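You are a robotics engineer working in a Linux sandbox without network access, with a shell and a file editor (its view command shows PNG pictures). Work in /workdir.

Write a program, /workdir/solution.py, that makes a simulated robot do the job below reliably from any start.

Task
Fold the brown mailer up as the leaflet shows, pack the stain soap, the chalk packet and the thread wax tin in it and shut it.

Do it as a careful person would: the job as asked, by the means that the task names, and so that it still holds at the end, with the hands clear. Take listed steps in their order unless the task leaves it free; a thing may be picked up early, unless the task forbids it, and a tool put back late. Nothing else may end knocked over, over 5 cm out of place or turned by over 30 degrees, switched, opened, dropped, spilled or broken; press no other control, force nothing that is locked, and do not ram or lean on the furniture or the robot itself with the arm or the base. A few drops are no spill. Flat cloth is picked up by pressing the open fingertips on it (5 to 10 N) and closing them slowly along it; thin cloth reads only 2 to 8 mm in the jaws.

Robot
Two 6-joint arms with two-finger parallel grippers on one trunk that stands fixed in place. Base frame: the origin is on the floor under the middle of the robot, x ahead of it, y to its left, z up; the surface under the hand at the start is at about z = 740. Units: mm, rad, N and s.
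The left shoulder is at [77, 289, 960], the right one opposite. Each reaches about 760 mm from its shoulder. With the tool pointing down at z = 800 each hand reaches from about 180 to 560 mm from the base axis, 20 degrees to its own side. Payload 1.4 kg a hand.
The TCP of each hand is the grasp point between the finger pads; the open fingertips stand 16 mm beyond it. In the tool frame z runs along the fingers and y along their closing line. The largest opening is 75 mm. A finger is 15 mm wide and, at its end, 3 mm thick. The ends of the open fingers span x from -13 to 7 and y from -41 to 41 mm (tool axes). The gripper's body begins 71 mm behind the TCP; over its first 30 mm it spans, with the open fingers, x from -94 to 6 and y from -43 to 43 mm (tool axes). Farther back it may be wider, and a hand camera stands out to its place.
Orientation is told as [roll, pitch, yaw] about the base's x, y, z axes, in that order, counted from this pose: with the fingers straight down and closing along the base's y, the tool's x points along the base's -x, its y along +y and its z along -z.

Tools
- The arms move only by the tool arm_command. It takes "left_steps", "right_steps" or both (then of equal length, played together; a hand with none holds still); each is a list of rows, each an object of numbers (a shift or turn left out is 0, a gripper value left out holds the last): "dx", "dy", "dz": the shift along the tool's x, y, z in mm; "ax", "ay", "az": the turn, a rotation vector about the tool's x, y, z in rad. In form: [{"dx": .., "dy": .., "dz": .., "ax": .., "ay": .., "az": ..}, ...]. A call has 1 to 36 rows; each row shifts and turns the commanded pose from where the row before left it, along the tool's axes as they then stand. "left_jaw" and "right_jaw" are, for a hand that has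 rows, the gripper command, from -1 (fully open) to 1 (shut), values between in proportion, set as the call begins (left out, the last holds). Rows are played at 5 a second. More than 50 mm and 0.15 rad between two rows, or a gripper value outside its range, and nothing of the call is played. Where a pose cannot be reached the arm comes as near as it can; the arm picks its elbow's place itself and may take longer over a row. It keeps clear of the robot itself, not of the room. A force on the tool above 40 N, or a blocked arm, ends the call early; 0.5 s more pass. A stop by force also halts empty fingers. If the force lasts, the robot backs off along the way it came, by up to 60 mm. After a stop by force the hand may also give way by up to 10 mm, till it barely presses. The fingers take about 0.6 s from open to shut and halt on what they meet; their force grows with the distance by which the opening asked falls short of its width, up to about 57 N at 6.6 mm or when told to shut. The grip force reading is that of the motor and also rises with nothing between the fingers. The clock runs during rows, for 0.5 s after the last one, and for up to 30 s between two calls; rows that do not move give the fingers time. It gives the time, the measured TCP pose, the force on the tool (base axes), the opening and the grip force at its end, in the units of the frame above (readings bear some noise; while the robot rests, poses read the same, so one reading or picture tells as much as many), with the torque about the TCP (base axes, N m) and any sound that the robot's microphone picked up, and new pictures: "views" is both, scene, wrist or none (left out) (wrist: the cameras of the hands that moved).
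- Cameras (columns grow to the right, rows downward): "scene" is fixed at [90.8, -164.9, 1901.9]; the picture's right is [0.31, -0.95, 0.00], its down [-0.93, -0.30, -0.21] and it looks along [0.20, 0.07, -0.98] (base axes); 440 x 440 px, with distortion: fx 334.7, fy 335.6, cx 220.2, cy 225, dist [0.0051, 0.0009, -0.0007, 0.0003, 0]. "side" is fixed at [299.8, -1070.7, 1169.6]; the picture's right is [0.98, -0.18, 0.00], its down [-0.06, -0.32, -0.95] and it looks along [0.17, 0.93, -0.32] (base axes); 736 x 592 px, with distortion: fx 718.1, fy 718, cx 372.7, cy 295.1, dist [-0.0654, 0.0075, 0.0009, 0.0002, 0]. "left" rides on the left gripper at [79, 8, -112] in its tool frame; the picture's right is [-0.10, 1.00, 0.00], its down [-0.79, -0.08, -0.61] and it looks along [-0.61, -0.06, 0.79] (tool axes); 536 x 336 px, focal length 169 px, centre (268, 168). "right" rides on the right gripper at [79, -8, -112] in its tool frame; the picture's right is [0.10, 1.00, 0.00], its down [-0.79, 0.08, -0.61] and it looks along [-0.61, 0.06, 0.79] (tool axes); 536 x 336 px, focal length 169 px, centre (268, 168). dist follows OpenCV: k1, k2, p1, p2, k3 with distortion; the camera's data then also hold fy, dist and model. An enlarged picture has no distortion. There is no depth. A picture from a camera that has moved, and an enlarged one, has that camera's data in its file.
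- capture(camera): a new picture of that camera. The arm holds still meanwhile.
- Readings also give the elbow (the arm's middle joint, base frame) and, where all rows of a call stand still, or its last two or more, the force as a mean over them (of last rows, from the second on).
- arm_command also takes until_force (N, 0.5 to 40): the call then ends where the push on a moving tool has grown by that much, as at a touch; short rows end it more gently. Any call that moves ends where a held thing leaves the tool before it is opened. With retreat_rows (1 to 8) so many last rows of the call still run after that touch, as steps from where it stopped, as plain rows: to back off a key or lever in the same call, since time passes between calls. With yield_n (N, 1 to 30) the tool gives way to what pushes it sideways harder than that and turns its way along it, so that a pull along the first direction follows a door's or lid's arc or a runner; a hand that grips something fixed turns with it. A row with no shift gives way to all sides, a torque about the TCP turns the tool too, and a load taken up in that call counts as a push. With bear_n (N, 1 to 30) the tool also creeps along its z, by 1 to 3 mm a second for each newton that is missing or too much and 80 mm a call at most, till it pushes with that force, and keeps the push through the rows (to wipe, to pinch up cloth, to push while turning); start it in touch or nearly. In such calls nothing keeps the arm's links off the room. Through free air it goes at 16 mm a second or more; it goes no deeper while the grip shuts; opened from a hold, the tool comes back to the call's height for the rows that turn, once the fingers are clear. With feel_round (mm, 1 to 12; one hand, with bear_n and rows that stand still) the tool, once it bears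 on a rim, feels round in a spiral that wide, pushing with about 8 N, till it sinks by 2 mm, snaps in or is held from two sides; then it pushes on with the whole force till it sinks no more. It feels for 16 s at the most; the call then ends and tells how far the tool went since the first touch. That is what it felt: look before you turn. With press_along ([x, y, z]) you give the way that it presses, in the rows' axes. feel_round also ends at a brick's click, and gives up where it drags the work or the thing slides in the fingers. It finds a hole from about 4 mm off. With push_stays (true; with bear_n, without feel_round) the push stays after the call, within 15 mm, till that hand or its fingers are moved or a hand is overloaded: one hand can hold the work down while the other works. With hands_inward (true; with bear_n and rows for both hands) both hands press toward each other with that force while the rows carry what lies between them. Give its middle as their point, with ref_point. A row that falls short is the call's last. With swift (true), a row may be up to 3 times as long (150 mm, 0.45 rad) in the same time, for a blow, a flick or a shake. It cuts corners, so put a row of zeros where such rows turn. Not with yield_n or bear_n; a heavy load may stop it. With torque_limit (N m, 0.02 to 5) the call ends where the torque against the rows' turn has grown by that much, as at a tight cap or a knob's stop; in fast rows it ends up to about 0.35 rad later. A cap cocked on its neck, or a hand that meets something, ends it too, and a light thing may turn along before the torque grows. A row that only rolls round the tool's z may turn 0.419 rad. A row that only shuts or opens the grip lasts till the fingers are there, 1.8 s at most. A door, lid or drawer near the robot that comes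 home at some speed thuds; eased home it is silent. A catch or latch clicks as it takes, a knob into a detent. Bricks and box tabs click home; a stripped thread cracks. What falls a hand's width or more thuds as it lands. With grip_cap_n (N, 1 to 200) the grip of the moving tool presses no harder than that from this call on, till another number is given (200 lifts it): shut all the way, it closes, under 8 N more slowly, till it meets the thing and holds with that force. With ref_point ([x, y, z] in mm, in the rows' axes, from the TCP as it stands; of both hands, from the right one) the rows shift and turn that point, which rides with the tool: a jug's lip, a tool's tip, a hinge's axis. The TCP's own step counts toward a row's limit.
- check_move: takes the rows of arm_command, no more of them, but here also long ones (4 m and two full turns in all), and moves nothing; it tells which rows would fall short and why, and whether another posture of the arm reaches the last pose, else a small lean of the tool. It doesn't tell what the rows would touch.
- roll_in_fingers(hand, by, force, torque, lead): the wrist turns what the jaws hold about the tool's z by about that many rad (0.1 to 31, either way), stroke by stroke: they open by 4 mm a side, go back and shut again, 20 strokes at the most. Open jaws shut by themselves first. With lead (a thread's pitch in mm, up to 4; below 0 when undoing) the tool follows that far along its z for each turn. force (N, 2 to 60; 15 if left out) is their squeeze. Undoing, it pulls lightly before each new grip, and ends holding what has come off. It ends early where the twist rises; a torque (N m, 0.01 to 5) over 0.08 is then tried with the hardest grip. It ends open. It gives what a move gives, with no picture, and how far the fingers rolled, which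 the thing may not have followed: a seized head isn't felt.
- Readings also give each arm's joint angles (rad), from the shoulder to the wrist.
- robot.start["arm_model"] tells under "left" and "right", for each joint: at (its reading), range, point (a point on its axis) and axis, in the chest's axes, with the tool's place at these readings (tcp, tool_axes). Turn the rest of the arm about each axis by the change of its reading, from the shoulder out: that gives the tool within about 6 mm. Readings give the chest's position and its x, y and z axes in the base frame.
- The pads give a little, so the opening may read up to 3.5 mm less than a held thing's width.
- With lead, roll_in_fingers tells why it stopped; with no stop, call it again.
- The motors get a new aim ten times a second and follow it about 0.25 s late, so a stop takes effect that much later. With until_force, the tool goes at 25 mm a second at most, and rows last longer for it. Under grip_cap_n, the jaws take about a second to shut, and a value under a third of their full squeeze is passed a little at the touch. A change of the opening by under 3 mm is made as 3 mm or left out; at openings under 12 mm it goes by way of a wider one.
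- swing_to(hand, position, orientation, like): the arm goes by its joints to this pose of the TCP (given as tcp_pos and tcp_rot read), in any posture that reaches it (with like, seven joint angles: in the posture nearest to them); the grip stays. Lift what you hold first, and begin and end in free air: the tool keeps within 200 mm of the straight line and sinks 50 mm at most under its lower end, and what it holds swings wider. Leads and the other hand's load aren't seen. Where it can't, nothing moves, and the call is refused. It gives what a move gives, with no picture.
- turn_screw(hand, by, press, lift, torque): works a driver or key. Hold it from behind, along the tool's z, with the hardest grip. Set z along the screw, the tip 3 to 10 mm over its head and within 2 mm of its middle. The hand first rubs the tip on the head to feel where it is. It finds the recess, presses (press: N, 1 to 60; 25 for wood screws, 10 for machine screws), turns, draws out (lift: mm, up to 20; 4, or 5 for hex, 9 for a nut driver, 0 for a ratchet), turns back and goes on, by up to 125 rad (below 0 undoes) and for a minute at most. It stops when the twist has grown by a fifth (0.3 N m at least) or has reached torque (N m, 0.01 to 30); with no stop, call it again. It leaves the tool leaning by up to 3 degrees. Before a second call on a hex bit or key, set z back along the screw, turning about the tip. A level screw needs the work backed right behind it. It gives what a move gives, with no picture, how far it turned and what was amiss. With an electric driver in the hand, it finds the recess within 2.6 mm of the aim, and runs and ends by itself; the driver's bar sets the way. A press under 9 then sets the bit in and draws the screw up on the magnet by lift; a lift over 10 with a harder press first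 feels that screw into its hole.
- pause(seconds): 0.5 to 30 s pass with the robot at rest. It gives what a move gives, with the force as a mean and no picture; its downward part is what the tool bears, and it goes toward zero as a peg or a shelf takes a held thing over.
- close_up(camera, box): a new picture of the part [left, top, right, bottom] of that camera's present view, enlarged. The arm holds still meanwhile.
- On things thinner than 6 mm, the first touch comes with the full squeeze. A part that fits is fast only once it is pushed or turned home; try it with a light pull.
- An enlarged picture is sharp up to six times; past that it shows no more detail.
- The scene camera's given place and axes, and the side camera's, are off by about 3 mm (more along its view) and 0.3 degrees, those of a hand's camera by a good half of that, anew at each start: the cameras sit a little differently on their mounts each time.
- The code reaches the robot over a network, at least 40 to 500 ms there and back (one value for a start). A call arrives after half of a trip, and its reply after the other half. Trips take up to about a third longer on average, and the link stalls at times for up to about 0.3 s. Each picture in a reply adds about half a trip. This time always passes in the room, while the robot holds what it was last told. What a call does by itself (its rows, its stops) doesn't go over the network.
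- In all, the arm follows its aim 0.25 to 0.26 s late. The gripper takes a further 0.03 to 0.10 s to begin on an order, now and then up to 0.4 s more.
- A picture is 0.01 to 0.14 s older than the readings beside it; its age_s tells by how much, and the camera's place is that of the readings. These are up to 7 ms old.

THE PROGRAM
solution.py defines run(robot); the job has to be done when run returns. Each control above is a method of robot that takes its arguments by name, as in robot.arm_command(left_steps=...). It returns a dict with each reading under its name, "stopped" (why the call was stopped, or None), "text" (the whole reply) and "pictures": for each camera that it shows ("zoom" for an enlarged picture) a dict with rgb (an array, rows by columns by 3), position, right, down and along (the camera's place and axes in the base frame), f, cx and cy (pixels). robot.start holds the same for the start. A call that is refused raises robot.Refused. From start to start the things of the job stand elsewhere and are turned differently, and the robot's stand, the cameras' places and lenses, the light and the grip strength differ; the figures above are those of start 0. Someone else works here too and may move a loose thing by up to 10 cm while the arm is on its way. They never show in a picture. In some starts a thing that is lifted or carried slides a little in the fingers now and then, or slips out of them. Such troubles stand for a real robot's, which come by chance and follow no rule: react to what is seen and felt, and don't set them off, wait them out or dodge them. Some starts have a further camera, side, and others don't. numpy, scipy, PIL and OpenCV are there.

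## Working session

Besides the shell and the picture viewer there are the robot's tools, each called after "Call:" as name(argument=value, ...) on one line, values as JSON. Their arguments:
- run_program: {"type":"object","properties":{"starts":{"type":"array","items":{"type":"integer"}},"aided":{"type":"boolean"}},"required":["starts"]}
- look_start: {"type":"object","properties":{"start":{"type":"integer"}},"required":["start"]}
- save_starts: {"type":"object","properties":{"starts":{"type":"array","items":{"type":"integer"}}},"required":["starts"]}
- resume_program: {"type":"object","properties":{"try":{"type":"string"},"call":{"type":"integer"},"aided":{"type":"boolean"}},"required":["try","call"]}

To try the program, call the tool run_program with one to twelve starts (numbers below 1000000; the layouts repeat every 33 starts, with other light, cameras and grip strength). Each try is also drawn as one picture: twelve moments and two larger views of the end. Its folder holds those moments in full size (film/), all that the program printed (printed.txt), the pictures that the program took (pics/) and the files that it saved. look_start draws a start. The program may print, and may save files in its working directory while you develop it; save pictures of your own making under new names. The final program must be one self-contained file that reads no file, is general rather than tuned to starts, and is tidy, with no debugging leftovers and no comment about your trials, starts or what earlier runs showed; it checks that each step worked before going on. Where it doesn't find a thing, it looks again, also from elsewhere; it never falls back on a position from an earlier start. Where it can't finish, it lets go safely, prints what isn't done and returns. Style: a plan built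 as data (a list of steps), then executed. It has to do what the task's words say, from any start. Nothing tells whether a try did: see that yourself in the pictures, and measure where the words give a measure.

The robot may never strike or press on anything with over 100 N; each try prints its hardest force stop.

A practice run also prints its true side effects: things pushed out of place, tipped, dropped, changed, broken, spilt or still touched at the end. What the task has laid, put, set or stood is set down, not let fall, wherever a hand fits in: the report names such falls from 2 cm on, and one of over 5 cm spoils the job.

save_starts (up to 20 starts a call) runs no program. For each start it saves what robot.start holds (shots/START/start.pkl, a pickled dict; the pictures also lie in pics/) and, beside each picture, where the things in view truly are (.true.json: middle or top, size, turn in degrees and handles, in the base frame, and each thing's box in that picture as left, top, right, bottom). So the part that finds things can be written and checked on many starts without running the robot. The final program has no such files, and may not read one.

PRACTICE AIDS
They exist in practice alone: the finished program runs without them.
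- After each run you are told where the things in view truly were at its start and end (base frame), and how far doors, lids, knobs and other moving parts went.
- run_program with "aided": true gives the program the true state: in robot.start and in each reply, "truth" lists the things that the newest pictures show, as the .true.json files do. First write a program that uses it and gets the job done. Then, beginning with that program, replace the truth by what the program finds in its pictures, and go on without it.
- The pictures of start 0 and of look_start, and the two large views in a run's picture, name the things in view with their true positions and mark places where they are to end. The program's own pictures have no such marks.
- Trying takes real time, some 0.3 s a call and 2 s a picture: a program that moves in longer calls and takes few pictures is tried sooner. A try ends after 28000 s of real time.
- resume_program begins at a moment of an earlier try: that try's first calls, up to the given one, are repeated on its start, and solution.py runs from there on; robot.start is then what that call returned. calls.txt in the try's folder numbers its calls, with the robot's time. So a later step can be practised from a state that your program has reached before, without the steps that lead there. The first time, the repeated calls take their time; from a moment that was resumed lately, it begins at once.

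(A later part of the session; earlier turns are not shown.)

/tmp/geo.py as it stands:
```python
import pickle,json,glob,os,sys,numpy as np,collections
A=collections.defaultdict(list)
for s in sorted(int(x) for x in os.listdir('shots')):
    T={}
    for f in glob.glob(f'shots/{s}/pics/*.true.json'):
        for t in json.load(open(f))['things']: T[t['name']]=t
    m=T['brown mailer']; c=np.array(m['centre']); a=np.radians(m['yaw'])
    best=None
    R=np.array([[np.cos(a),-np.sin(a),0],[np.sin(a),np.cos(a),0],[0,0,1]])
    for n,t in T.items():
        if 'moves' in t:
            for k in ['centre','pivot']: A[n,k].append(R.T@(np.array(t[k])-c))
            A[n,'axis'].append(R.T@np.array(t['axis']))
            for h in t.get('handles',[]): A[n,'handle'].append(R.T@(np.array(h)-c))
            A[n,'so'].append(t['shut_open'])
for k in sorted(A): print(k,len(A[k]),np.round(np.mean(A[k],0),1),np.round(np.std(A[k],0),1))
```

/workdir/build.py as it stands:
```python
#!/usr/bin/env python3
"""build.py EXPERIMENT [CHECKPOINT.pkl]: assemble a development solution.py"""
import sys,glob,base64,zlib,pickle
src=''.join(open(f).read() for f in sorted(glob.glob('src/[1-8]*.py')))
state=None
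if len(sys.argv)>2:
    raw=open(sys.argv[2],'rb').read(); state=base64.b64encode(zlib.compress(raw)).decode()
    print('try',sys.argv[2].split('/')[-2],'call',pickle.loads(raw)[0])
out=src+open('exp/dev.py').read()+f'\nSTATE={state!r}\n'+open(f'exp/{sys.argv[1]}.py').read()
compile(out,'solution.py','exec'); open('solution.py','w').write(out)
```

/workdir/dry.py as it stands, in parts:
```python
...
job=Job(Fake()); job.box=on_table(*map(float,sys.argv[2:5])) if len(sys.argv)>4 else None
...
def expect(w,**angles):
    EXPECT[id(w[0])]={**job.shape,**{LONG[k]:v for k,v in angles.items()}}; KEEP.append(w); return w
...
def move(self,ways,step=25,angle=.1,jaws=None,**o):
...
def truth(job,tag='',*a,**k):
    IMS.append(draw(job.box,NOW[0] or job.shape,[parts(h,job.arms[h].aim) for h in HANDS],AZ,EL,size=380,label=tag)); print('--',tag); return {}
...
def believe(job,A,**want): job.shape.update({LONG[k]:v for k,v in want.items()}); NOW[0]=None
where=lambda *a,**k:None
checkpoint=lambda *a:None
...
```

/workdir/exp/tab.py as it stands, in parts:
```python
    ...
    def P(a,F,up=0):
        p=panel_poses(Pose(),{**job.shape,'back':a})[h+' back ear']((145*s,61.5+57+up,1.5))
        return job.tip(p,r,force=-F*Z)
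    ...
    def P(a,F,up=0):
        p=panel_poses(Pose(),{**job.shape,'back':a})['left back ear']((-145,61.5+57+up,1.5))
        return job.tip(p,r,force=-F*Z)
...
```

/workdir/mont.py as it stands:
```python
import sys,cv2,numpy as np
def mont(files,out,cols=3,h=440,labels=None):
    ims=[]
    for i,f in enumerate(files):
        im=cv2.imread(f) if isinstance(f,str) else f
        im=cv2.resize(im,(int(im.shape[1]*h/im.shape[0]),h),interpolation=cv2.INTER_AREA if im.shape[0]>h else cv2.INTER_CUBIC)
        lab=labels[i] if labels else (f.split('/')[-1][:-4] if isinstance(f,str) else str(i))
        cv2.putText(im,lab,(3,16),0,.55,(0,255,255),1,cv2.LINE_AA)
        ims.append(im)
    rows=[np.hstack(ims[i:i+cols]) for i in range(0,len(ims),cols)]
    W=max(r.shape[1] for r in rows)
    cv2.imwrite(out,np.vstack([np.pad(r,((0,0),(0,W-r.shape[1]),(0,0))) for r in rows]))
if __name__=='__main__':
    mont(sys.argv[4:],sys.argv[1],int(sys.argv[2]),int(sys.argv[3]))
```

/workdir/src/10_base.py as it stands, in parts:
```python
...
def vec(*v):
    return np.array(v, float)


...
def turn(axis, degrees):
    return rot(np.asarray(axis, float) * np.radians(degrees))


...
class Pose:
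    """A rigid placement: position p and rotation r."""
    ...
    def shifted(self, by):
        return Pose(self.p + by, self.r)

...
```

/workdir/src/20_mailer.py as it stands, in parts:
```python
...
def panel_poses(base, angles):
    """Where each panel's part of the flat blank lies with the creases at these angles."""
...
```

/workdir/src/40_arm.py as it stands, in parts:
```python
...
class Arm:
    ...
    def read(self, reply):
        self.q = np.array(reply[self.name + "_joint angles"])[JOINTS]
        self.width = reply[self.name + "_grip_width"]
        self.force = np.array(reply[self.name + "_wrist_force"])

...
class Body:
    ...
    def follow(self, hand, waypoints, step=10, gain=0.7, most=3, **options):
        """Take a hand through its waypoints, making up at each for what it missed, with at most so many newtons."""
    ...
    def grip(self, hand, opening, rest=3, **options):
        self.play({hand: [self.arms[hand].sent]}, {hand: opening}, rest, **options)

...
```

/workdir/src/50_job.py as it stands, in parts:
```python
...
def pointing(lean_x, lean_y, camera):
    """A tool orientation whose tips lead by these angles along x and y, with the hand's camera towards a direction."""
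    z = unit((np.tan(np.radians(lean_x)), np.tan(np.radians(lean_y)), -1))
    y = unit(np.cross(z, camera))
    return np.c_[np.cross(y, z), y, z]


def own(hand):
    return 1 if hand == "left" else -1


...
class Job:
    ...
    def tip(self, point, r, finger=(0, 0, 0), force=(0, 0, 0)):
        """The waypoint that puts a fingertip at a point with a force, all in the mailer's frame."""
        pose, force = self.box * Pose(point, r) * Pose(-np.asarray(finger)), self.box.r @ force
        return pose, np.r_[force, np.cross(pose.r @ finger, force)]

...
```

```bash
cd /workdir; cat runs/055_start14/log.txt | cut -c1-250; ls runs/055_start14; cat tools/geo.py; cat tools/off.py
```

```text
    misses (-1 0 2) (-2 0 1) (-1 -1 -1) (4 -1 -3) (2 1 -1) (1 -1 -1) (0 -4 -1) (0 0 0) (2 5 0) (3 4 1) (-1 0 1)
[416] w75: front=91 back=89 Lfe=90 Lbe=90 Louter=90 Ltop=90 Linner=89 Router=90 Rtop=90 Rinner=90 lid=8 Rwing=70 | ? Rfe,Rbe,Lwing,tuck | ([416.0, -5.0, 744.0], -89.0, 2)
     r tip [105.6  19.3 141.5] miss [-0.9  0.2  0.5] read [-4.5 -5.1  1.6] felt [-4.1 -1.3 -0.2] w 0.0
    misses (-2 -5 0) (-2 -1 2) (1 4 7) (1 4 3) (3 3 1)
[426] w150: front=89 back=90 Lfe=90 Lbe=90 Louter=90 Ltop=90 Linner=89 Rtop=90 Rinner=90 lid=-3 Rwing=148 tuck=-1 | ? Rfe,Rbe,Router,Lwing | ([416.0, -4.0, 742.0], -89.0, 0)
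     r tip [ 60.1  54.1 144. ] miss [2.8 3.1 1.4] read [-2.7  5.3 -1. ] felt [-2.7 -0.2 -1.5] w 25.2
[429] shut: front=89 back=90 Lfe=90 Lbe=90 Louter=90 Ltop=90 Linner=89 Rtop=89 Rinner=90 lid=-1 Rwing=168 tuck=-1 | ? Rfe,Rbe,Router,Lwing | ([416.0, -4.0, 742.0], -89.0, 0)
     r tip [ 53.6  57.5 141.3] miss [ 1.9 -0.9 -1.7] read [-2.1  5.4 -1.8] felt [-1.9 -1.5 -1.1] w 11.5
[435] rel: front=90 back=90 Lfe=90 Rfe=90 Lbe=90 Louter=90 Ltop=90 Linner=89 lid=-2 Rwing=94 | ? Rbe,Router,Rtop,Rinner,tuck | ([416.0, -5.0, 742.0], -89.0, 1)
checkpoint wing at call 440
    misses (4 -1 2) (1 1 1) (0 1 -0) (-2 -2 0) (-1 0 -0) (-1 -1 -1) (-0 -2 -0) (-2 3 0) (-1 2 -0) (-1 1 -0) (0 1 0)
[457] w75: front=91 back=92 Rfe=90 Lbe=90 Louter=90 Ltop=90 Linner=89 Router=90 Rtop=89 Rinner=90 lid=6 Lwing=72 Rwing=94 | ? Lfe,Rbe,tuck | ([417.0, -5.0, 744.0], -90.0, 2)
     l tip [-106.5   18.4  140.4] miss [0.1 1.  0.1] read [ 4.6 -6.7  1.7] felt [ 3.  -1.8  0.1] w 0.0
    misses (4 -2 3) (1 1 2) (-2 3 4) (-1 5 2) (-3 3 1)
[467] w150: front=89 back=91 Rfe=90 Lbe=90 Ltop=90 Router=90 Rtop=89 Rinner=90 lid=-2 Lwing=147 Rwing=94 tuck=-1 | ? Lfe,Rbe,Louter,Linner | ([417.0, -5.0, 742.0], -90.0, 0)
     l tip [-60.4  52.4 143.7] miss [-3.1  2.7  1.3] read [ 2.3  5.8 -1.1] felt [ 1.1 -1.9 -0.7] w 25.2
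[470] shut: front=89 back=91 Rfe=90 Lbe=90 Ltop=90 Router=90 Rtop=89 Rinner=90 Lwing=168 Rwing=94 tuck=-1 | ? Lfe,Rbe,Louter,Linner | ([417.0, -5.0, 742.0], -90.0, 0)
     l tip [-56.   57.5 141.6] miss [-4.3  0.4 -1.2] read [ 3.1  5.6 -1.4] felt [ 1.9 -2.5 -0.8] w 11.0
[476] rel: front=91 back=89 Rfe=90 Louter=90 Ltop=90 Router=90 Rtop=89 Rinner=90 lid=-4 Lwing=95 Rwing=94 | ? Lfe,Lbe,Rbe,Linner,tuck | ([427.0, 38.0, 749.0], -84.0, 7)
[483] parked: front=90 back=90 Lfe=90 Rfe=90 Lbe=90 Louter=90 Ltop=90 Linner=90 Router=90 Rtop=89 Rinner=90 lid=-10 Lwing=95 Rwing=94 | ? Rbe,tuck | ([417.0, 20.0, 741.0], -88.0, 0)
0.7 [413.2  19.5 740. ] -87.8
checkpoint wings at call 484
calls.txt
ck_wing.pkl
ck_wings.pkl
film
film.png
log.txt
pics
printed.txt
s000_w75.jpg
s001_w75.jpg
s002_w150.jpg
s003_w150.jpg
s004_shut.jpg
s005_shut.jpg
s006_rel.jpg
s007_rel.jpg
s008_w75.jpg
s009_w75.jpg
s010_w150.jpg
s011_w150.jpg
s012_shut.jpg
s013_shut.jpg
s014_rel.jpg
s015_rel.jpg
s016_parked.jpg
s017_parked.jpg
solution.py
# offline geometry of the hands, for clearance checks and drawings
def _box(x,y,h,d=8):
    g=[np.linspace(a,b,max(2,int(abs(b-a)/d)+2)) for a,b in (x,y,h)]
    P=np.stack(np.meshgrid(*g,indexing='ij'),-1); m=np.ones(P.shape[:3],bool); m[1:-1,1:-1,1:-1]=False
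    return P[m]*[1,1,-1]
def _cyl(a,b,r,d=9):
    a,b=np.array(a,float),np.array(b,float);w=unit(b-a);u=unit(np.cross(w,X if abs(w[0])<.9 else Y));v=np.cross(w,u)
    t=np.linspace(0,2*np.pi,max(6,int(6.28*r/d)),endpoint=False);ring=np.cos(t)[:,None]*u+np.sin(t)[:,None]*v
    return np.concatenate([a+(b-a)*s+ring*r for s in np.linspace(0,1,int(np.linalg.norm(b-a)/d)+2)]+[a+ring*r/2,b+ring*r/2])
def _finger():
    P=[]
    for h in list(np.arange(0,30,2.))+list(np.arange(30,76,4.)):
        lo=np.interp(h,[0,54,60,64,76],[-6,-55,-72,-94,-94]); t=np.interp(h,[0,22,70,76],[2.5,7,23,24])
        for x in np.linspace(lo,6,max(3,int((6-lo)/4))):
            P+=[(x,0,-h),(x,t*np.interp(x,[-94,-20,6],[.45,1,1]),-h)]
        for y in np.linspace(0,t,max(2,int(t/3)))[1:-1]: P+=[(6,y,-h)]
    return np.array(P)
FINGER=_finger()
PLATE=np.concatenate([_box((-84,9),(-43,43),(87,105)),_box((-42,6),(-30,30),(76,87)),_box((-88,-67),(-20,20),(105,130)),_cyl((-44,0,-105),(-44,0,-212),29)])
def hand_points(arm,q,opening):
    tip,P,A=arm.chain(q); s=1 if arm.name=='left' else -1
    cam=np.concatenate([_cyl((-15,0,-143),(92,0,-143),7),_box((72,102),(-14+8*s,14+8*s),(120,152))])
    f=FINGER+[0,opening/2,0]
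    w=tip((-44,0,-182)); out=A[4]*np.sign(A[4]@(P[4]-w)); out=-out if (P[4]-w)@(tip.p-P[0])*0<0 else out
    parts={'f+':tip(f),'f-':tip(f*[1,-1,1]),'body':tip(PLATE),'cam':tip(cam),
      'j5':_cyl(w+out*30,w+out*98,31),'j4':_cyl(P[3]-A[3]*38,P[3]+A[3]*38,34),'link':_cyl(P[3],w+out*65,26),'fore':_cyl(P[2]+(P[3]-P[2])*.3+np.cross(unit(P[3]-P[2]),A[3])*35*np.sign(np.cross(P[3]-P[2],A[3])[2]),P[3],34,14)}
    return parts
def panel_gap(name,pose,pts):
    d=pose.inverse()(pts); poly=np.array(PANELS[name][3],float); a=poly; b=np.roll(poly,-1,0); e=b-a
    w=d[:,None,:2]-a; t=np.clip((w*e).sum(-1)/(e*e).sum(-1),0,1); dist=np.linalg.norm(w-t[...,None]*e,axis=-1).min(1)
    y=d[:,1:2]; cross=((a[:,1]>y)!=(b[:,1]>y))&(d[:,0:1]<a[:,0]+(y-a[:,1])*e[:,0]/np.where(e[:,1]==0,1e-9,e[:,1]))
    dist=np.where(cross.sum(1)%2==1,0,dist)
    return np.hypot(dist,np.maximum(np.abs(d[:,2]-1.5)-1.5,0))
def clearances(parts,box,angles,limit=15):
    out={}; poses=panel_poses(box,angles)
    for k,pts in parts.items():
        for n,p in poses.items():
            d=p.inverse()(pts); poly=np.array(PANELS[n][3]); m=(np.abs(d[:,2])<limit+3)&(d[:,:2]>poly.min(0)-limit).all(1)&(d[:,:2]<poly.max(0)+limit).all(1)
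            if m.any():
                g=panel_gap(n,p,pts[m]).min()
                if g<limit: out[k,n]=g
        z=pts[:,2].min()-TABLE
        if z<limit: out[k,'table']=z
    return out
def draw(box,angles,hands,az=-20,el=30,size=420,span=620,label='',centre=(0,10,90)):
    e=turn(Z,box.yaw-90+az)@turn(Y,-el)@X; r=unit(np.cross(Z,e)); u=np.cross(e,r); c=box(centre); k=size/span
    pr=lambda p:np.stack([size/2+k*(p-c)@r,size/2-k*(p-c)@u],-1); im=np.full((size,size,3),235,np.uint8); zb=np.full((size,size),-1e9)
    yy,xx=np.mgrid[:size,:size]; base=c+((xx-size/2)/k)[...,None]*r+((size/2-yy)/k)[...,None]*u
    for n,p in panel_poses(box,angles).items():
        P=p(np.c_[np.array(PANELS[n][3]),np.full(len(PANELS[n][3]),1.5)]); m=np.zeros((size,size),np.uint8); q=np.round(pr(P)).astype(np.int32)
        cv2.fillPoly(m,[q],1); cv2.polylines(m,[q],True,2); nn=p.r[:,2]; den=nn@e; z=((P[0]-base)@nn)/(den if abs(den)>.02 else .02); ok=(m>0)&(z>zb); zb[ok]=z[ok]
        im[ok]=np.array([110,160,200])*(.6+.4*abs(nn@unit(e+Z+r*.5))); im[ok&(m==2)]=40
    for j,parts in enumerate(hands):
        for n,pts in parts.items():
            q=np.round(pr(pts)).astype(int); z=(pts-c)@e; col={'f':(0,0,200),'b':(60,60,60),'c':(200,0,0),'j':(0,130,0),'l':(0,130,130)}[n[0]] if n!='fore' else (170,170,170)
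            for dx,dy in ((0,0),(1,0),(0,1),(1,1)):
                a=q+[dx,dy]; ok=((a>=0)&(a<size)).all(1); a,zz=a[ok],z[ok]; ok=zz>zb[a[:,1],a[:,0]]; im[a[ok,1],a[ok,0]]=col
    cv2.putText(im,label,(3,14),0,.45,(0,0,0),1,cv2.LINE_AA); return im

from scipy.spatial import cKDTree
def self_gaps(arms,qs,opening={'left':40,'right':40}):
    a,b=(np.concatenate([v[::2] for v in hand_points(arms[h],qs[h],opening[h]).values()]) for h in HANDS); out=[min(cKDTree(a).query(b)[0].min(),fore_gap(arms['left'],qs['left'],b),fore_gap(arms['right'],qs['right'],a))]
    for p in (a,b):
        d=np.stack([p[:,0]-135,np.abs(p[:,1])-470,np.maximum(875-p[:,2],p[:,2]-925)],-1)
        out.append(np.minimum(np.linalg.norm(np.maximum(d,0),axis=-1),np.where(p[:,2]<925,np.hypot(p[:,0],p[:,1])-90,999)).min())
    return np.array(out)

def fore_gap(arm,q,pts):
    P=arm.chain(q)[1]; e=P[3]-P[2]; t=np.clip((pts-P[2])@e/(e@e),0,.8)
    return np.linalg.norm(pts-P[2]-t[:,None]*e,axis=1).min()-65
import glob,pickle,sys
exec(''.join(open(f).read() for f in sorted(glob.glob('/workdir/src/[1-8]*.py'))))
np.set_printoptions(precision=1,suppress=True,linewidth=200)
def log(*a): print(*a)
def start(n): return pickle.load(open(f'/workdir/shots/{n}/start.pkl','rb'))
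```

```bash
cd /workdir; R=runs/055_start14; python3 mont.py v/a.png 2 520 $R/s014_rel.jpg $R/s015_rel.jpg $R/s016_parked.jpg $R/s017_parked.jpg; tail -30 $R/calls.txt | cut -c1-200
```

```text
455 810.2 s arm_command
456 810.6 s close_up
457 811.1 s close_up
458 813.1 s arm_command
459 814.6 s arm_command
460 816.2 s arm_command
461 817.5 s arm_command
462 818.8 s arm_command
463 820.0 s arm_command
464 821.6 s arm_command
465 823.1 s arm_command
466 823.5 s close_up
467 824.1 s close_up
468 826.4 s arm_command
469 826.8 s close_up
470 827.4 s close_up
471 829.2 s arm_command
472 830.9 s arm_command
473 832.5 s arm_command
474 835.4 s arm_command
475 835.7 s close_up
476 836.3 s close_up
477 838.8 s arm_command
478 840.9 s arm_command
479 842.4 s arm_command
480 846.1 s arm_command
481 850.0 s arm_command
482 850.5 s close_up
483 851.0 s close_up
484 851.8 s close_up
```

View /workdir/v/a.png

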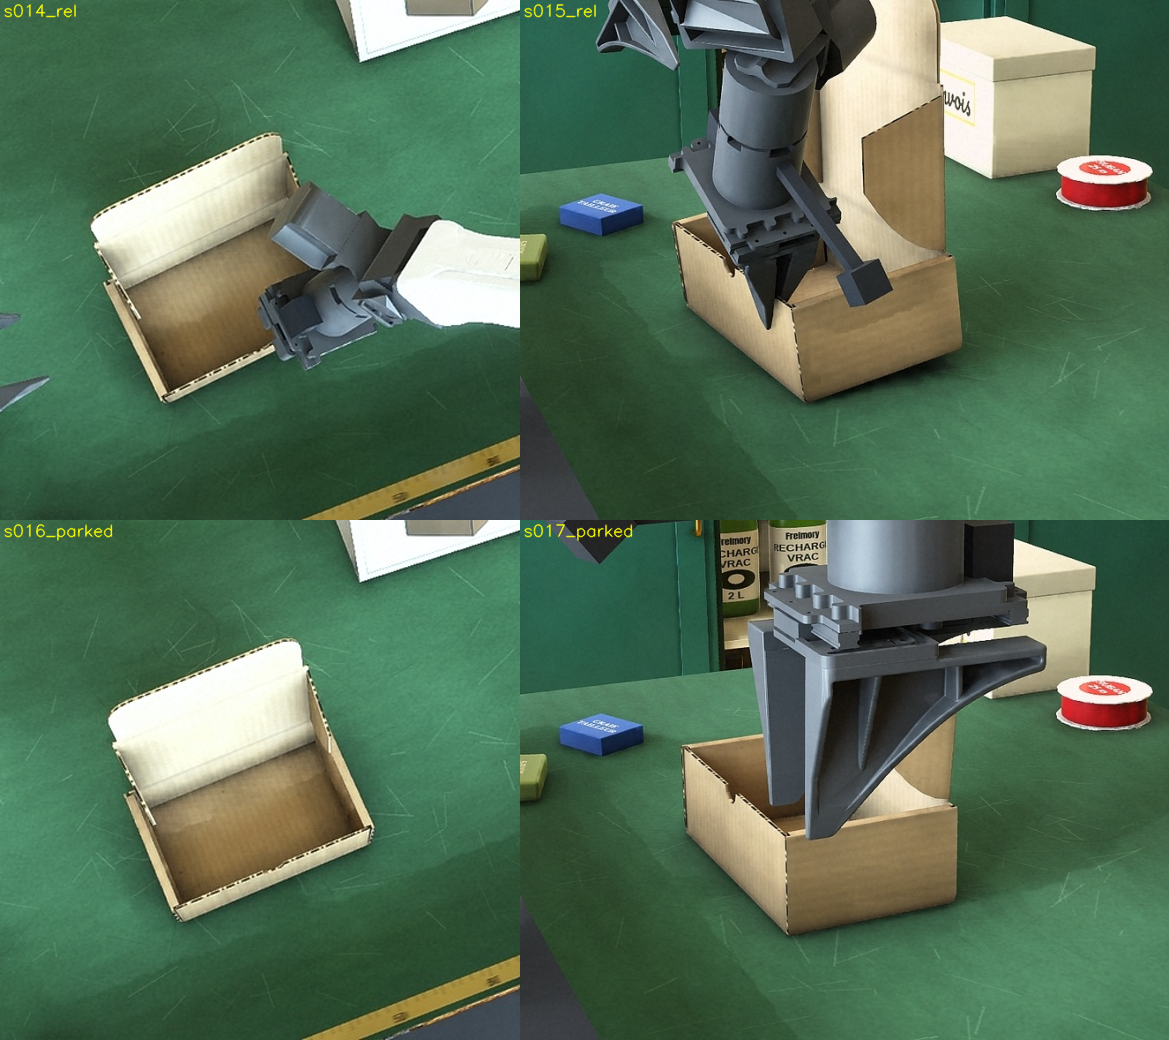

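```bash
cd /workdir; cat > exp/shut.py <<'EOF'
import os
E=lambda k,d:float(os.environ.get(k,d))
def cam(az): return turn(Z,az)@X
def mirror(hand,lx,ly,az):
    s=-own(hand); return pointing(s*lx,ly,cam(az)*vec(s,1,1))
def hold_roll(job,o,y=0,F=18):
    b=job.body; s=-own(o); r=mirror(o,-36,5,-90); p=vec(s*100,y,72)
    b.move({o:[job.tip((s*220,-30,190),r),job.tip(p+(s*25,0,45),r)]},jaws={o:0},step=40,angle=.13)
    b.follow(o,[job.tip(p+(0,0,25),r),job.tip(p+(0,0,14),r),job.tip(p+(0,0,6),r)]); where(job,o)
    b.move({o:[job.tip(p,r),job.tip(p,r,force=-F*Z)]},step=5); where(job,o)
def crease(job,h,x=E('TX',45),beta=E('BETA',25),az=E('CAZ',0),top=100):
    b=job.body; s=-own(h); L0=job.shape['lid']; r0=mirror(h,-beta,0,az)
    def at(lid,t,d=30,M=0):
        A={**job.shape,'lid':lid,'tuck':t}; P=panel_poses(Pose(),A)['tuck']
        r=P.r@turn(X,-90)@r0; pose,_=job.tip(P((s*x,250+d,1.5)),r)
        return expect((pose,np.r_[0,0,0,job.box.r@X*M]),lid=lid,tuck=t)
    b.move({h:[job.tip((s*200,-20,280),r0),at(L0,0,95)]},jaws={h:50},step=40,angle=.13)
    b.follow(h,[at(L0,0,75),at(L0,0,50),at(L0,0)]); b.grip(h,0); truth(job,'pinch'); where(job,h)
    b.move({h:[at(np.interp(t,[0,top],[L0,-20]),t,M=250) for t in range(10,top+1,10)]}); truth(job,'bent'); where(job,h)
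    b.move({h:[at(np.interp(t,[50,top],[L0,-20]),t) for t in range(top,49,-10)]}); b.grip(h,40)
    b.move({h:[at(L0,50,60),at(L0,50,95)]}); believe(job,truth(job,'set'),tuck=52)
def dry(job):
    believe(job,{},front=89,back=90,lid=-8,Lfe=90,Rfe=90,Rbe=90,Lbe=90,Louter=90,Ltop=90,Linner=90,Router=90,Rtop=90,Rinner=90,Lwing=94,Rwing=94); experiment(job)
def experiment(job):
    hold_roll(job,'left'); truth(job,'hold'); crease(job,'right'); checkpoint(job,'tuck')
EOF
for c in "25 0" "25 180" "45 0" "45 180"; do set -- $c; echo == $c; BETA=$1 CAZ=$2 ./dry.py shut 400 0 -90 | grep -v '^--'; done
```

```text
== 25 0
          l arms 497 body 114 J 15 | 
          l arms 476 body 114 J 54 | l:f+/Louter=6 l:f+/Ltop=4 l:f+/Linner=7 l:f-/Louter=7 l:f-/Ltop=6 l:f-/Linner=7
          l arms 481 body 114 J 54 | l:f+/Ltop=0 l:f+/Linner=2 l:f-/Ltop=0 l:f-/Linner=2 l:f+/Louter=0 l:f-/Louter=2
   !! UNREACHABLE right  [200. -20. 280.] [ 11.1  11.6  78.1  84.4  65.3 -77.8]
          r arms 220 body 122 J -17 | l:f+/Ltop=0 l:f+/Linner=2 l:f-/Ltop=0 l:f-/Linner=2
   !! UNREACHABLE right  [ 45.   89.9 273. ] None
          r arms 220 body 135 J -17 | l:f+/Ltop=0 l:f+/Linner=2 l:f-/Ltop=0 l:f-/Linner=2
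   !! UNREACHABLE right  [ 45.   81.2 218.5] None
          r arms 114 body 66 J -16 | l:f+/Ltop=0 l:f+/Linner=2 l:f-/Ltop=0 l:f-/Linner=2 r:f+/tuck=0 r:f-/tuck=0
          r arms 113 body 65 J 19 | l:f+/Ltop=0 l:f+/Linner=2 l:f-/Ltop=0 l:f-/Linner=2 r:f+/tuck=0 r:f-/tuck=0
          r arms 144 body 135 J 56 | l:f+/Ltop=0 l:f+/Linner=2 l:f-/Ltop=0 l:f-/Linner=2
== 25 180
          l arms 497 body 114 J 15 | 
          l arms 476 body 114 J 54 | l:f+/Louter=6 l:f+/Ltop=4 l:f+/Linner=7 l:f-/Louter=7 l:f-/Ltop=6 l:f-/Linner=7
          l arms 481 body 114 J 54 | l:f+/Ltop=0 l:f+/Linner=2 l:f-/Ltop=0 l:f-/Linner=2 l:f+/Louter=0 l:f-/Louter=2
   !! UNREACHABLE right  [307.7 -90.  242.3] [-13.4   9.7  92.5  85.1  80.1  26.9]
          r arms 224 body 122 J -9 | l:f+/Ltop=0 l:f+/Linner=2 l:f-/Ltop=0 l:f-/Linner=2
   !! UNREACHABLE right  [ 45.   89.9 273. ] None
          r arms 170 body 135 J -10 | l:f+/Ltop=0 l:f+/Linner=2 l:f-/Ltop=0 l:f-/Linner=2
          r arms 140 body 90 J 8 | l:f+/Ltop=0 l:f+/Linner=2 l:f-/Ltop=0 l:f-/Linner=2 r:f+/tuck=0 r:f-/tuck=0 r:f-/Rwing=2
          r arms 140 body 89 J 10 | l:f+/Ltop=0 l:f+/Linner=2 l:f-/Ltop=0 l:f-/Linner=2 r:f+/tuck=0 r:f-/tuck=0 r:f-/Rwing=2
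          r arms 163 body 135 J 7 | l:f+/Ltop=0 l:f+/Linner=2 l:f-/Ltop=0 l:f-/Linner=2
== 45 0
          l arms 497 body 114 J 15 | 
          l arms 476 body 114 J 54 | l:f+/Louter=6 l:f+/Ltop=4 l:f+/Linner=7 l:f-/Louter=7 l:f-/Ltop=6 l:f-/Linner=7
          l arms 481 body 114 J 54 | l:f+/Ltop=0 l:f+/Linner=2 l:f-/Ltop=0 l:f-/Linner=2 l:f+/Louter=0 l:f-/Louter=2
   !! UNREACHABLE right  [ 76.   69.1 282.3] [ 16.5  43.1  35.9  89.9  45.2 -66.7]
          r arms 226 body 122 J -2 | l:f+/Ltop=0 l:f+/Linner=2 l:f-/Ltop=0 l:f-/Linner=2
   !! UNREACHABLE right  [ 45.   89.9 273. ] None
          r arms 171 body 135 J -2 | l:f+/Ltop=0 l:f+/Linner=2 l:f-/Ltop=0 l:f-/Linner=2
          r arms 153 body 79 J 11 | l:f+/Ltop=0 l:f+/Linner=2 l:f-/Ltop=0 l:f-/Linner=2 r:f+/tuck=0 r:f-/tuck=0 r:f+/Rwing=0
          r arms 152 body 78 J 12 | l:f+/Ltop=0 l:f+/Linner=2 l:f-/Ltop=0 l:f-/Linner=2 r:f+/tuck=0 r:f+/Rwing=1 r:f-/tuck=0
          r arms 166 body 135 J 50 | l:f+/Ltop=0 l:f+/Linner=2 l:f-/Ltop=0 l:f-/Linner=2
== 45 180
          l arms 497 body 114 J 15 | 
          l arms 476 body 114 J 54 | l:f+/Louter=6 l:f+/Ltop=4 l:f+/Linner=7 l:f-/Louter=7 l:f-/Ltop=6 l:f-/Linner=7
          l arms 481 body 114 J 54 | l:f+/Ltop=0 l:f+/Linner=2 l:f-/Ltop=0 l:f-/Linner=2 l:f+/Louter=0 l:f-/Louter=2
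   !! UNREACHABLE right  [ 342.9 -112.9  230. ] [-18.5  10.4  94.9  85.3  81.2   5. ]
          r arms 201 body 121 J -4 | l:f+/Ltop=0 l:f+/Linner=2 l:f-/Ltop=0 l:f-/Linner=2
          r arms 172 body 135 J 10 | l:f+/Ltop=0 l:f+/Linner=2 l:f-/Ltop=0 l:f-/Linner=2
          r arms 164 body 132 J 11 | l:f+/Ltop=0 l:f+/Linner=2 l:f-/Ltop=0 l:f-/Linner=2 r:f+/tuck=0 r:f-/tuck=0 r:f-/Rwing=0
          r arms 163 body 132 J 14 | l:f+/Ltop=0 l:f+/Linner=2 l:f-/Ltop=0 l:f-/Linner=2 r:f+/tuck=0 r:f-/tuck=0 r:f-/Rwing=0
          r arms 166 body 135 J 12 | l:f+/Ltop=0 l:f+/Linner=2 l:f-/Ltop=0 l:f-/Linner=2
```

```bash
cd /workdir; python3 - <<'EOF'
s=open('exp/shut.py').read()
s=s.replace("""    b.move({h:[job.tip((s*200,-20,280),r0),at(L0,0,95)]},jaws={h:50},step=40,angle=.13)
    b.follow(h,[at(L0,0,75),at(L0,0,50),at(L0,0)]); b.grip(h,0); truth(job,'pinch'); where(job,h)
    b.move({h:[at(np.interp(t,[0,top],[L0,-20]),t,M=250) for t in range(10,top+1,10)]}); truth(job,'bent'); where(job,h)
""","""    T0=E('T0',35); plain=lambda w:w[0].shifted(0)
    b.move({h:[job.tip((s*200,-10,250),mirror(h,-20,35,-60)),plain(at(L0,T0,100))]},jaws={h:70},step=40,angle=.13)
    b.follow(h,[plain(at(L0,T0,d)) for d in (80,55,30)]); truth(job,'round'); b.move({h:[at(L0,T0)]},jaws={h:0},rest=3); truth(job,'pinch'); where(job,h)
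    b.move({h:[at(np.interp(t,[T0,top],[L0,-20]),t,M=250) for t in range(40,top+1,10)]}); truth(job,'bent'); where(job,h)
""")
open('exp/shut.py','w').write(s)
EOF
for c in "25 0" "10 0" "35 0"; do set -- $c; echo == $c; BETA=$1 CAZ=$2 ./dry.py shut 400 0 -90 | grep -v '^--' | sed 's/l:f[^ ]*//g' | tail -n +4; done
```

```text
== 25 0
          r arms 147 body 133 J 18 | 
          r arms 144 body 135 J 45 | r:f-/tuck=0
          r arms 150 body 135 J 56 |     r:f+/tuck=0 r:f-/tuck=0
          r arms 114 body 66 J 18 |     r:f+/tuck=0 r:f-/tuck=0
          r arms 113 body 65 J 19 |     r:f+/tuck=0 r:f-/tuck=0
          r arms 144 body 135 J 56 |    
== 10 0
          r arms 121 body 133 J 18 | 
          r arms 121 body 135 J 32 | r:f-/tuck=0
          r arms 126 body 135 J 42 |     r:f+/tuck=0 r:f-/tuck=0
          r arms 89 body 69 J 27 |     r:f+/tuck=0 r:f-/tuck=0
          r arms 87 body 69 J 28 |     r:f+/tuck=0 r:f-/tuck=0
          r arms 120 body 135 J 55 |    
== 35 0
          r arms 167 body 133 J 18 | 
          r arms 162 body 135 J 53 | r:f-/tuck=0
          r arms 167 body 135 J 56 |     r:f+/tuck=0 r:f-/tuck=0
          r arms 133 body 70 J 14 |     r:f+/tuck=0 r:f-/tuck=0
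          r arms 132 body 69 J 15 |     r:f+/tuck=0 r:f-/tuck=0
          r arms 163 body 135 J 53 |    
```

```bash
cd /workdir; python3 - <<'EOF'
s=open('exp/shut.py').read()
s=s.replace("E('BETA',25)","E('BETA',15)").replace("E('T0',35); plain=lambda w:w[0].shifted(0)","E('T0',30); plain=lambda w:w[0].shifted(job.box.r@vec(0,12,5))")
s=s.replace("def dry(job):","""def tuck_at(job,h,lid,t,o=60,d=38,k=1,off=0,x=0):
    A={**job.shape,'lid':lid,'tuck':t}; P=panel_poses(Pose(),A)['tuck']; psi=lid+t
    r=mirror(h,-12,np.interp(psi,[45,110,175],[18,22,42]),0)
    N=np.interp(t,[52,100,120],[0,250,260])/d; M=np.interp(lid,[-8,30,90],[30,210,250])
    T=np.clip((M-N*(d+119.4*np.cos(np.radians(t))))/(119.4*np.sin(np.radians(t))),-.6*N,9)
    return expect(job.tip(P((x,250+d,-1-off)),r,vec(0,o/2+1,0),k*P.r@vec(0,T,N)),lid=lid,tuck=t)
def enter(job,h):
    b=job.body; L0=job.shape['lid']; t0=job.shape['tuck']; p=tuck_at(job,h,L0,t0,k=0,off=15)
    b.move({h:[job.arms[h].goal.shifted(25*Z),p[0].shifted(40*Z)]},jaws={h:60})
    b.follow(h,[p[0].shifted(15*Z),p,tuck_at(job,h,L0,t0,k=0,off=5)]); truth(job,'over')
    for lid,t in ((-3,58),(2,66),(8,74),(14,82),(21,90),(28,97),(35,104),(42,110),(49,114),(55,116),(60,116),(65,115),(70,112)):
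        b.follow(h,[tuck_at(job,h,lid,t)])
        if lid in (8,21,35,49,60,70): truth(job,f'l{lid}_t{t}'); where(job,h)
def dry(job):""")
s=s.replace("checkpoint(job,'tuck')","checkpoint(job,'tuck'); enter(job,'right'); checkpoint(job,'in')")
open('exp/shut.py','w').write(s)
EOF
AZ=70 EL=10 ./dry.py shut 400 0 -90 | grep -v '^--' | sed 's/l:f[^ ]*//g' | tail -n +4; ./build.py shut runs/055_start14/ck_wings.pkl
```

```text
          r arms 132 body 133 J 18 | 
          r arms 130 body 135 J 25 | 
          r arms 136 body 135 J 39 |     r:f+/tuck=0 r:f-/tuck=0
          r arms 97 body 67 J 23 |     r:f+/tuck=0 r:f-/tuck=0
          r arms 95 body 66 J 24 |     r:f+/tuck=0 r:f-/tuck=0
          r arms 127 body 135 J 60 |    
   !! UNREACHABLE right  [ -0.   93.8 277.9] None
          r arms 95 body 135 J 15 | 
   !! UNREACHABLE right  [  0.   93.8 265.4] None
          r arms 87 body 135 J 9 |     r:f+/tuck=4
          r arms 81 body 135 J 19 |     r:f+/tuck=0
          r arms 80 body 135 J 25 |     r:f+/tuck=0
          r arms 80 body 135 J 30 |     r:f+/tuck=0
          r arms 79 body 135 J 35 |     r:f+/tuck=0
          r arms 70 body 135 J 41 |     r:f+/tuck=0
          r arms 63 body 135 J 48 |     r:f+/tuck=0
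          r arms 63 body 135 J 57 |      r:f+/tuck=0
          r arms 66 body 135 J 65 |      r:f+/tuck=0
          r arms 64 body 135 J 61 |      r:f+/tuck=0
          r arms 60 body 120 J 58 |      r:f+/tuck=0
          r arms 58 body 109 J 56 |      r:f+/tuck=0
          r arms 55 body 104 J 56 |       r:f+/tuck=0
          r arms 52 body 97 J 55 |       r:f+/front=7 r:f+/tuck=0
try 055_start14 call 484
```

View /workdir/v/d.png

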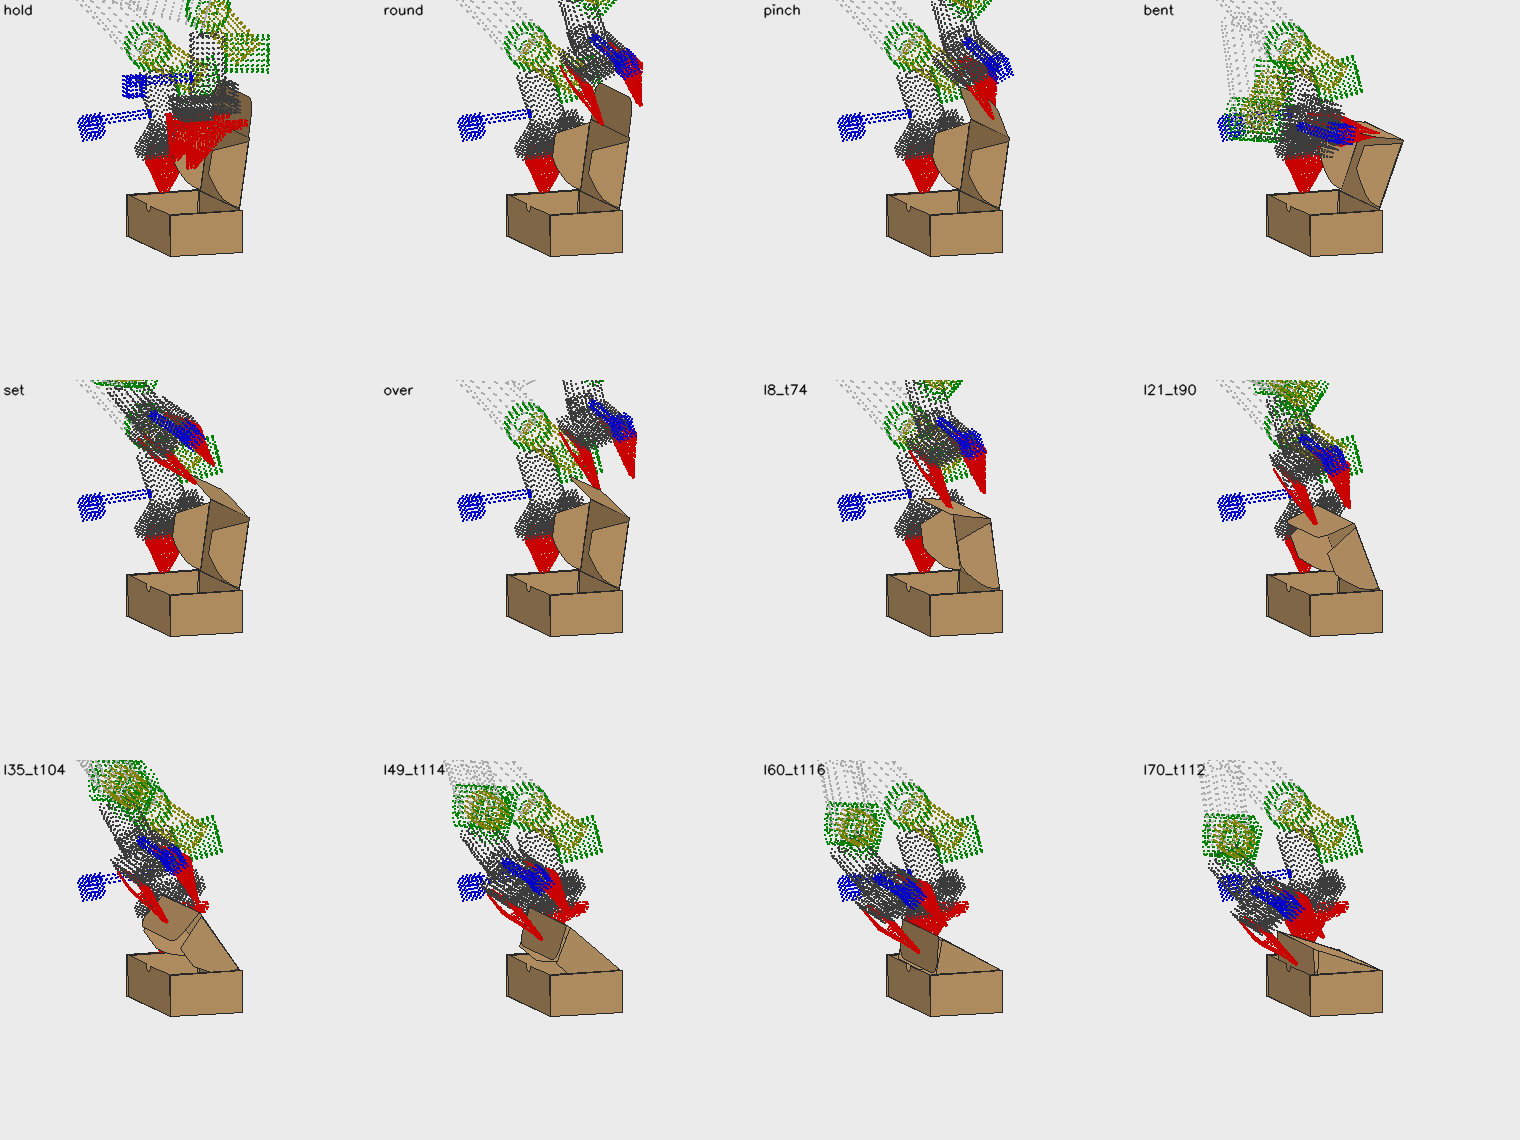

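```bash
cd /workdir; python3 - <<'EOF'
s=open('exp/shut.py').read()
s=s.replace("def tuck_at(job,h,lid,t,o=60,d=38,k=1,off=0,x=0):","def tuck_at(job,h,lid,t,o=60,d=38,k=1,off=0,x=0,lean=None):").replace("r=mirror(h,-12,np.interp(psi,[45,110,175],[18,22,42]),0)","r=mirror(h,-15,lean or np.interp(psi,[45,110,175],[23,24,42]),0)")
s=s.replace("""p=tuck_at(job,h,L0,t0,k=0,off=15)
    b.move({h:[job.arms[h].goal.shifted(25*Z),p[0].shifted(40*Z)]},jaws={h:60})
    b.follow(h,[p[0].shifted(15*Z),p,tuck_at(job,h,L0,t0,k=0,off=5)]); truth(job,'over')""","""
    b.move({h:[tuck_at(job,h,L0,t0,k=0,d=80,off=15,lean=38)]},jaws={h:60})
    b.follow(h,[tuck_at(job,h,L0,t0,k=0,d=60,off=15,lean=33),tuck_at(job,h,L0,t0,k=0,off=12,lean=26),tuck_at(job,h,L0,t0,k=0,off=4)]); truth(job,'over')""")
open('exp/shut.py','w').write(s)
EOF
AZ=70 EL=10 ./dry.py shut 413 20 -88 | grep -v '^--' | sed 's/l:f[^ ]*//g' | tail -n +4|head -12; ./build.py shut runs/055_start14/ck_wings.pkl
```

```text
          r arms 131 body 135 J 18 | 
          r arms 129 body 141 J 22 | 
          r arms 134 body 141 J 36 |     r:f+/tuck=0 r:f-/tuck=0
          r arms 97 body 81 J 26 |     r:f+/tuck=0 r:f-/tuck=0
          r arms 95 body 80 J 27 |     r:f+/tuck=0 r:f-/tuck=0
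          r arms 126 body 141 J 59 |    
          r arms 78 body 141 J 42 |    
          r arms 79 body 141 J 23 |     r:f+/tuck=3
          r arms 82 body 141 J 26 |     r:f+/tuck=0
          r arms 82 body 141 J 31 |     r:f+/tuck=0
          r arms 83 body 141 J 35 |     r:f+/tuck=0
          r arms 86 body 141 J 39 |     r:f+/tuck=0
try 055_start14 call 484
```

Call:
resume_program(try="055_start14", call=484, aided=true)

```text
start 14: the program ran to its end; ended at 919 s after 55 calls; force stops 0; side effects: order box lid is still touched; order box flap is still touched; order box left roll is still touched; picture: runs/056_start14/film.png
truly, at the start (base frame, mm): brown mailer middle [464.0, -52.0, 741.0], turned 4.0 degrees; stain soap middle [251.0, 278.0, 749.0], turned -108.0 degrees; brown mailer inside top [464.0, -48.0, 743.0], turned 4.0 degrees; chalk packet middle [346.0, 364.0, 748.0], turned -63.0 degrees; thread wax tin middle [315.0, -324.0, 748.0], turned 17.0 degrees; brown mailer left lid wing middle [334.0, 131.0, 741.0], turned to 0.0 degrees (shut 90.0, open 0.0); brown mailer left front ear middle [343.0, -154.0, 741.0], turned to -0.0 degrees (shut 90.0, open 0.0); brown mailer left back ear middle [331.0, 35.0, 741.0], turned to 0.0 degrees (shut 90.0, open 0.0); brown mailer left wall top middle [288.0, -63.0, 741.0], turned to 0.0 degrees (shut 90.0, open 0.0); brown mailer left outer wall middle [326.0, -60.0, 741.0], turned to 0.0 degrees (shut 90.0, open 0.0); brown mailer left inner wall middle [251.0, -65.0, 741.0], turned to 0.0 degrees (shut 90.0, open 0.0); brown mailer lid middle [452.0, 138.0, 741.0], turned to -0.0 degrees (shut 90.0, open 0.0); brown mailer tuck flap middle [446.0, 229.0, 741.0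], turned to -0.0 degrees (shut 90.0, open 0.0); brown mailer back wall middle [458.0, 44.0, 741.0], turned to -0.0 degrees (shut 90.0, open 0.0); brown mailer front wall middle [470.0, -147.0, 741.0], turned to 0.0 degrees (shut 90.0, open 0.0); brown mailer right lid wing middle [570.0, 146.0, 741.0], turned to 0.0 degrees (shut 90.0, open 0.0)
truly, at the end (base frame, mm): brown mailer middle [418.0, 20.0, 741.0], turned -88.0 degrees; stain soap middle [251.0, 278.0, 749.0], turned -108.0 degrees; chalk packet middle [346.0, 364.0, 748.0], turned -63.0 degrees; thread wax tin middle [315.0, -324.0, 748.0], turned 17.0 degrees; brown mailer tuck flap middle [382.0, 18.0, 865.0], turned to 112.4 degrees (shut 90.0, open 0.0); brown mailer left wall top middle [413.0, 119.0, 810.0], turned to 90.1 degrees (shut 90.0, open 0.0); brown mailer left lid wing middle [414.0, 110.0, 834.0], turned to 94.6 degrees (shut 90.0, open 0.0); brown mailer lid middle [436.0, 21.0, 852.0], turned to 45.8 degrees (shut 90.0, open 0.0); brown mailer left outer wall middle [413.0, 123.0, 776.0], turned to 90.4 degrees (shut 90.0, open 0.0); brown mailer left inner wall middle [414.0, 116.0, 776.0], turned to 89.2 degrees (shut 90.0, open 0.0); brown mailer front wall middle [356.0, 17.0, 776.0], turned to 90.3 degrees (shut 90.0, open 0.0); brown mailer right lid wing middle [421.0, -71.0, 834.0], turned to 93.6 degrees (shut 90.0, open 0.0); brown mailer right wall top middle [422.0, -80.0, 811.0], turned to 88.9 degrees (shut 90.0, open 0.0); brown mailer back wall middle [479.0, 22.0, 776.0], turned to 90.2 degrees (shut 90.0, open 0.0); brown mailer right inner wall middle [422.0, -77.0, 777.0], turned to 90.5 degrees (shut 90.0, open 0.0); brown mailer right front ear middle [388.0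, -82.0, 775.0], turned to 89.6 degrees (shut 90.0, open 0.0)
truly, parts that move: brown mailer left lid wing turns from 90 (shut) to 0 (open) degrees: 0 at the start, 0 to 168.1 on the way, 94.6 at the end; brown mailer left front ear turns from 90 (shut) to 0 (open) degrees: -0 at the start, -0 to -0 on the way, -0 at the end; brown mailer left back ear turns from 90 (shut) to 0 (open) degrees: 0 at the start, 0 to 90 on the way, 90 at the end; brown mailer left wall top turns from 90 (shut) to 0 (open) degrees: 0 at the start, 0 to 90.1 on the way, 90.1 at the end; brown mailer left outer wall turns from 90 (shut) to 0 (open) degrees: 0 at the start, 0 to 90.4 on the way, 90.4 at the end; brown mailer left inner wall turns from 90 (shut) to 0 (open) degrees: 0 at the start, 0 to 89.5 on the way, 89.2 at the end; brown mailer lid turns from 90 (shut) to 0 (open) degrees: -0 at the start, -8.3 to 45.8 on the way, 45.8 at the end; brown mailer tuck flap turns from 90 (shut) to 0 (open) degrees: -0 at the start, -1.4 to 122.2 on the way, 112.4 at the end
```

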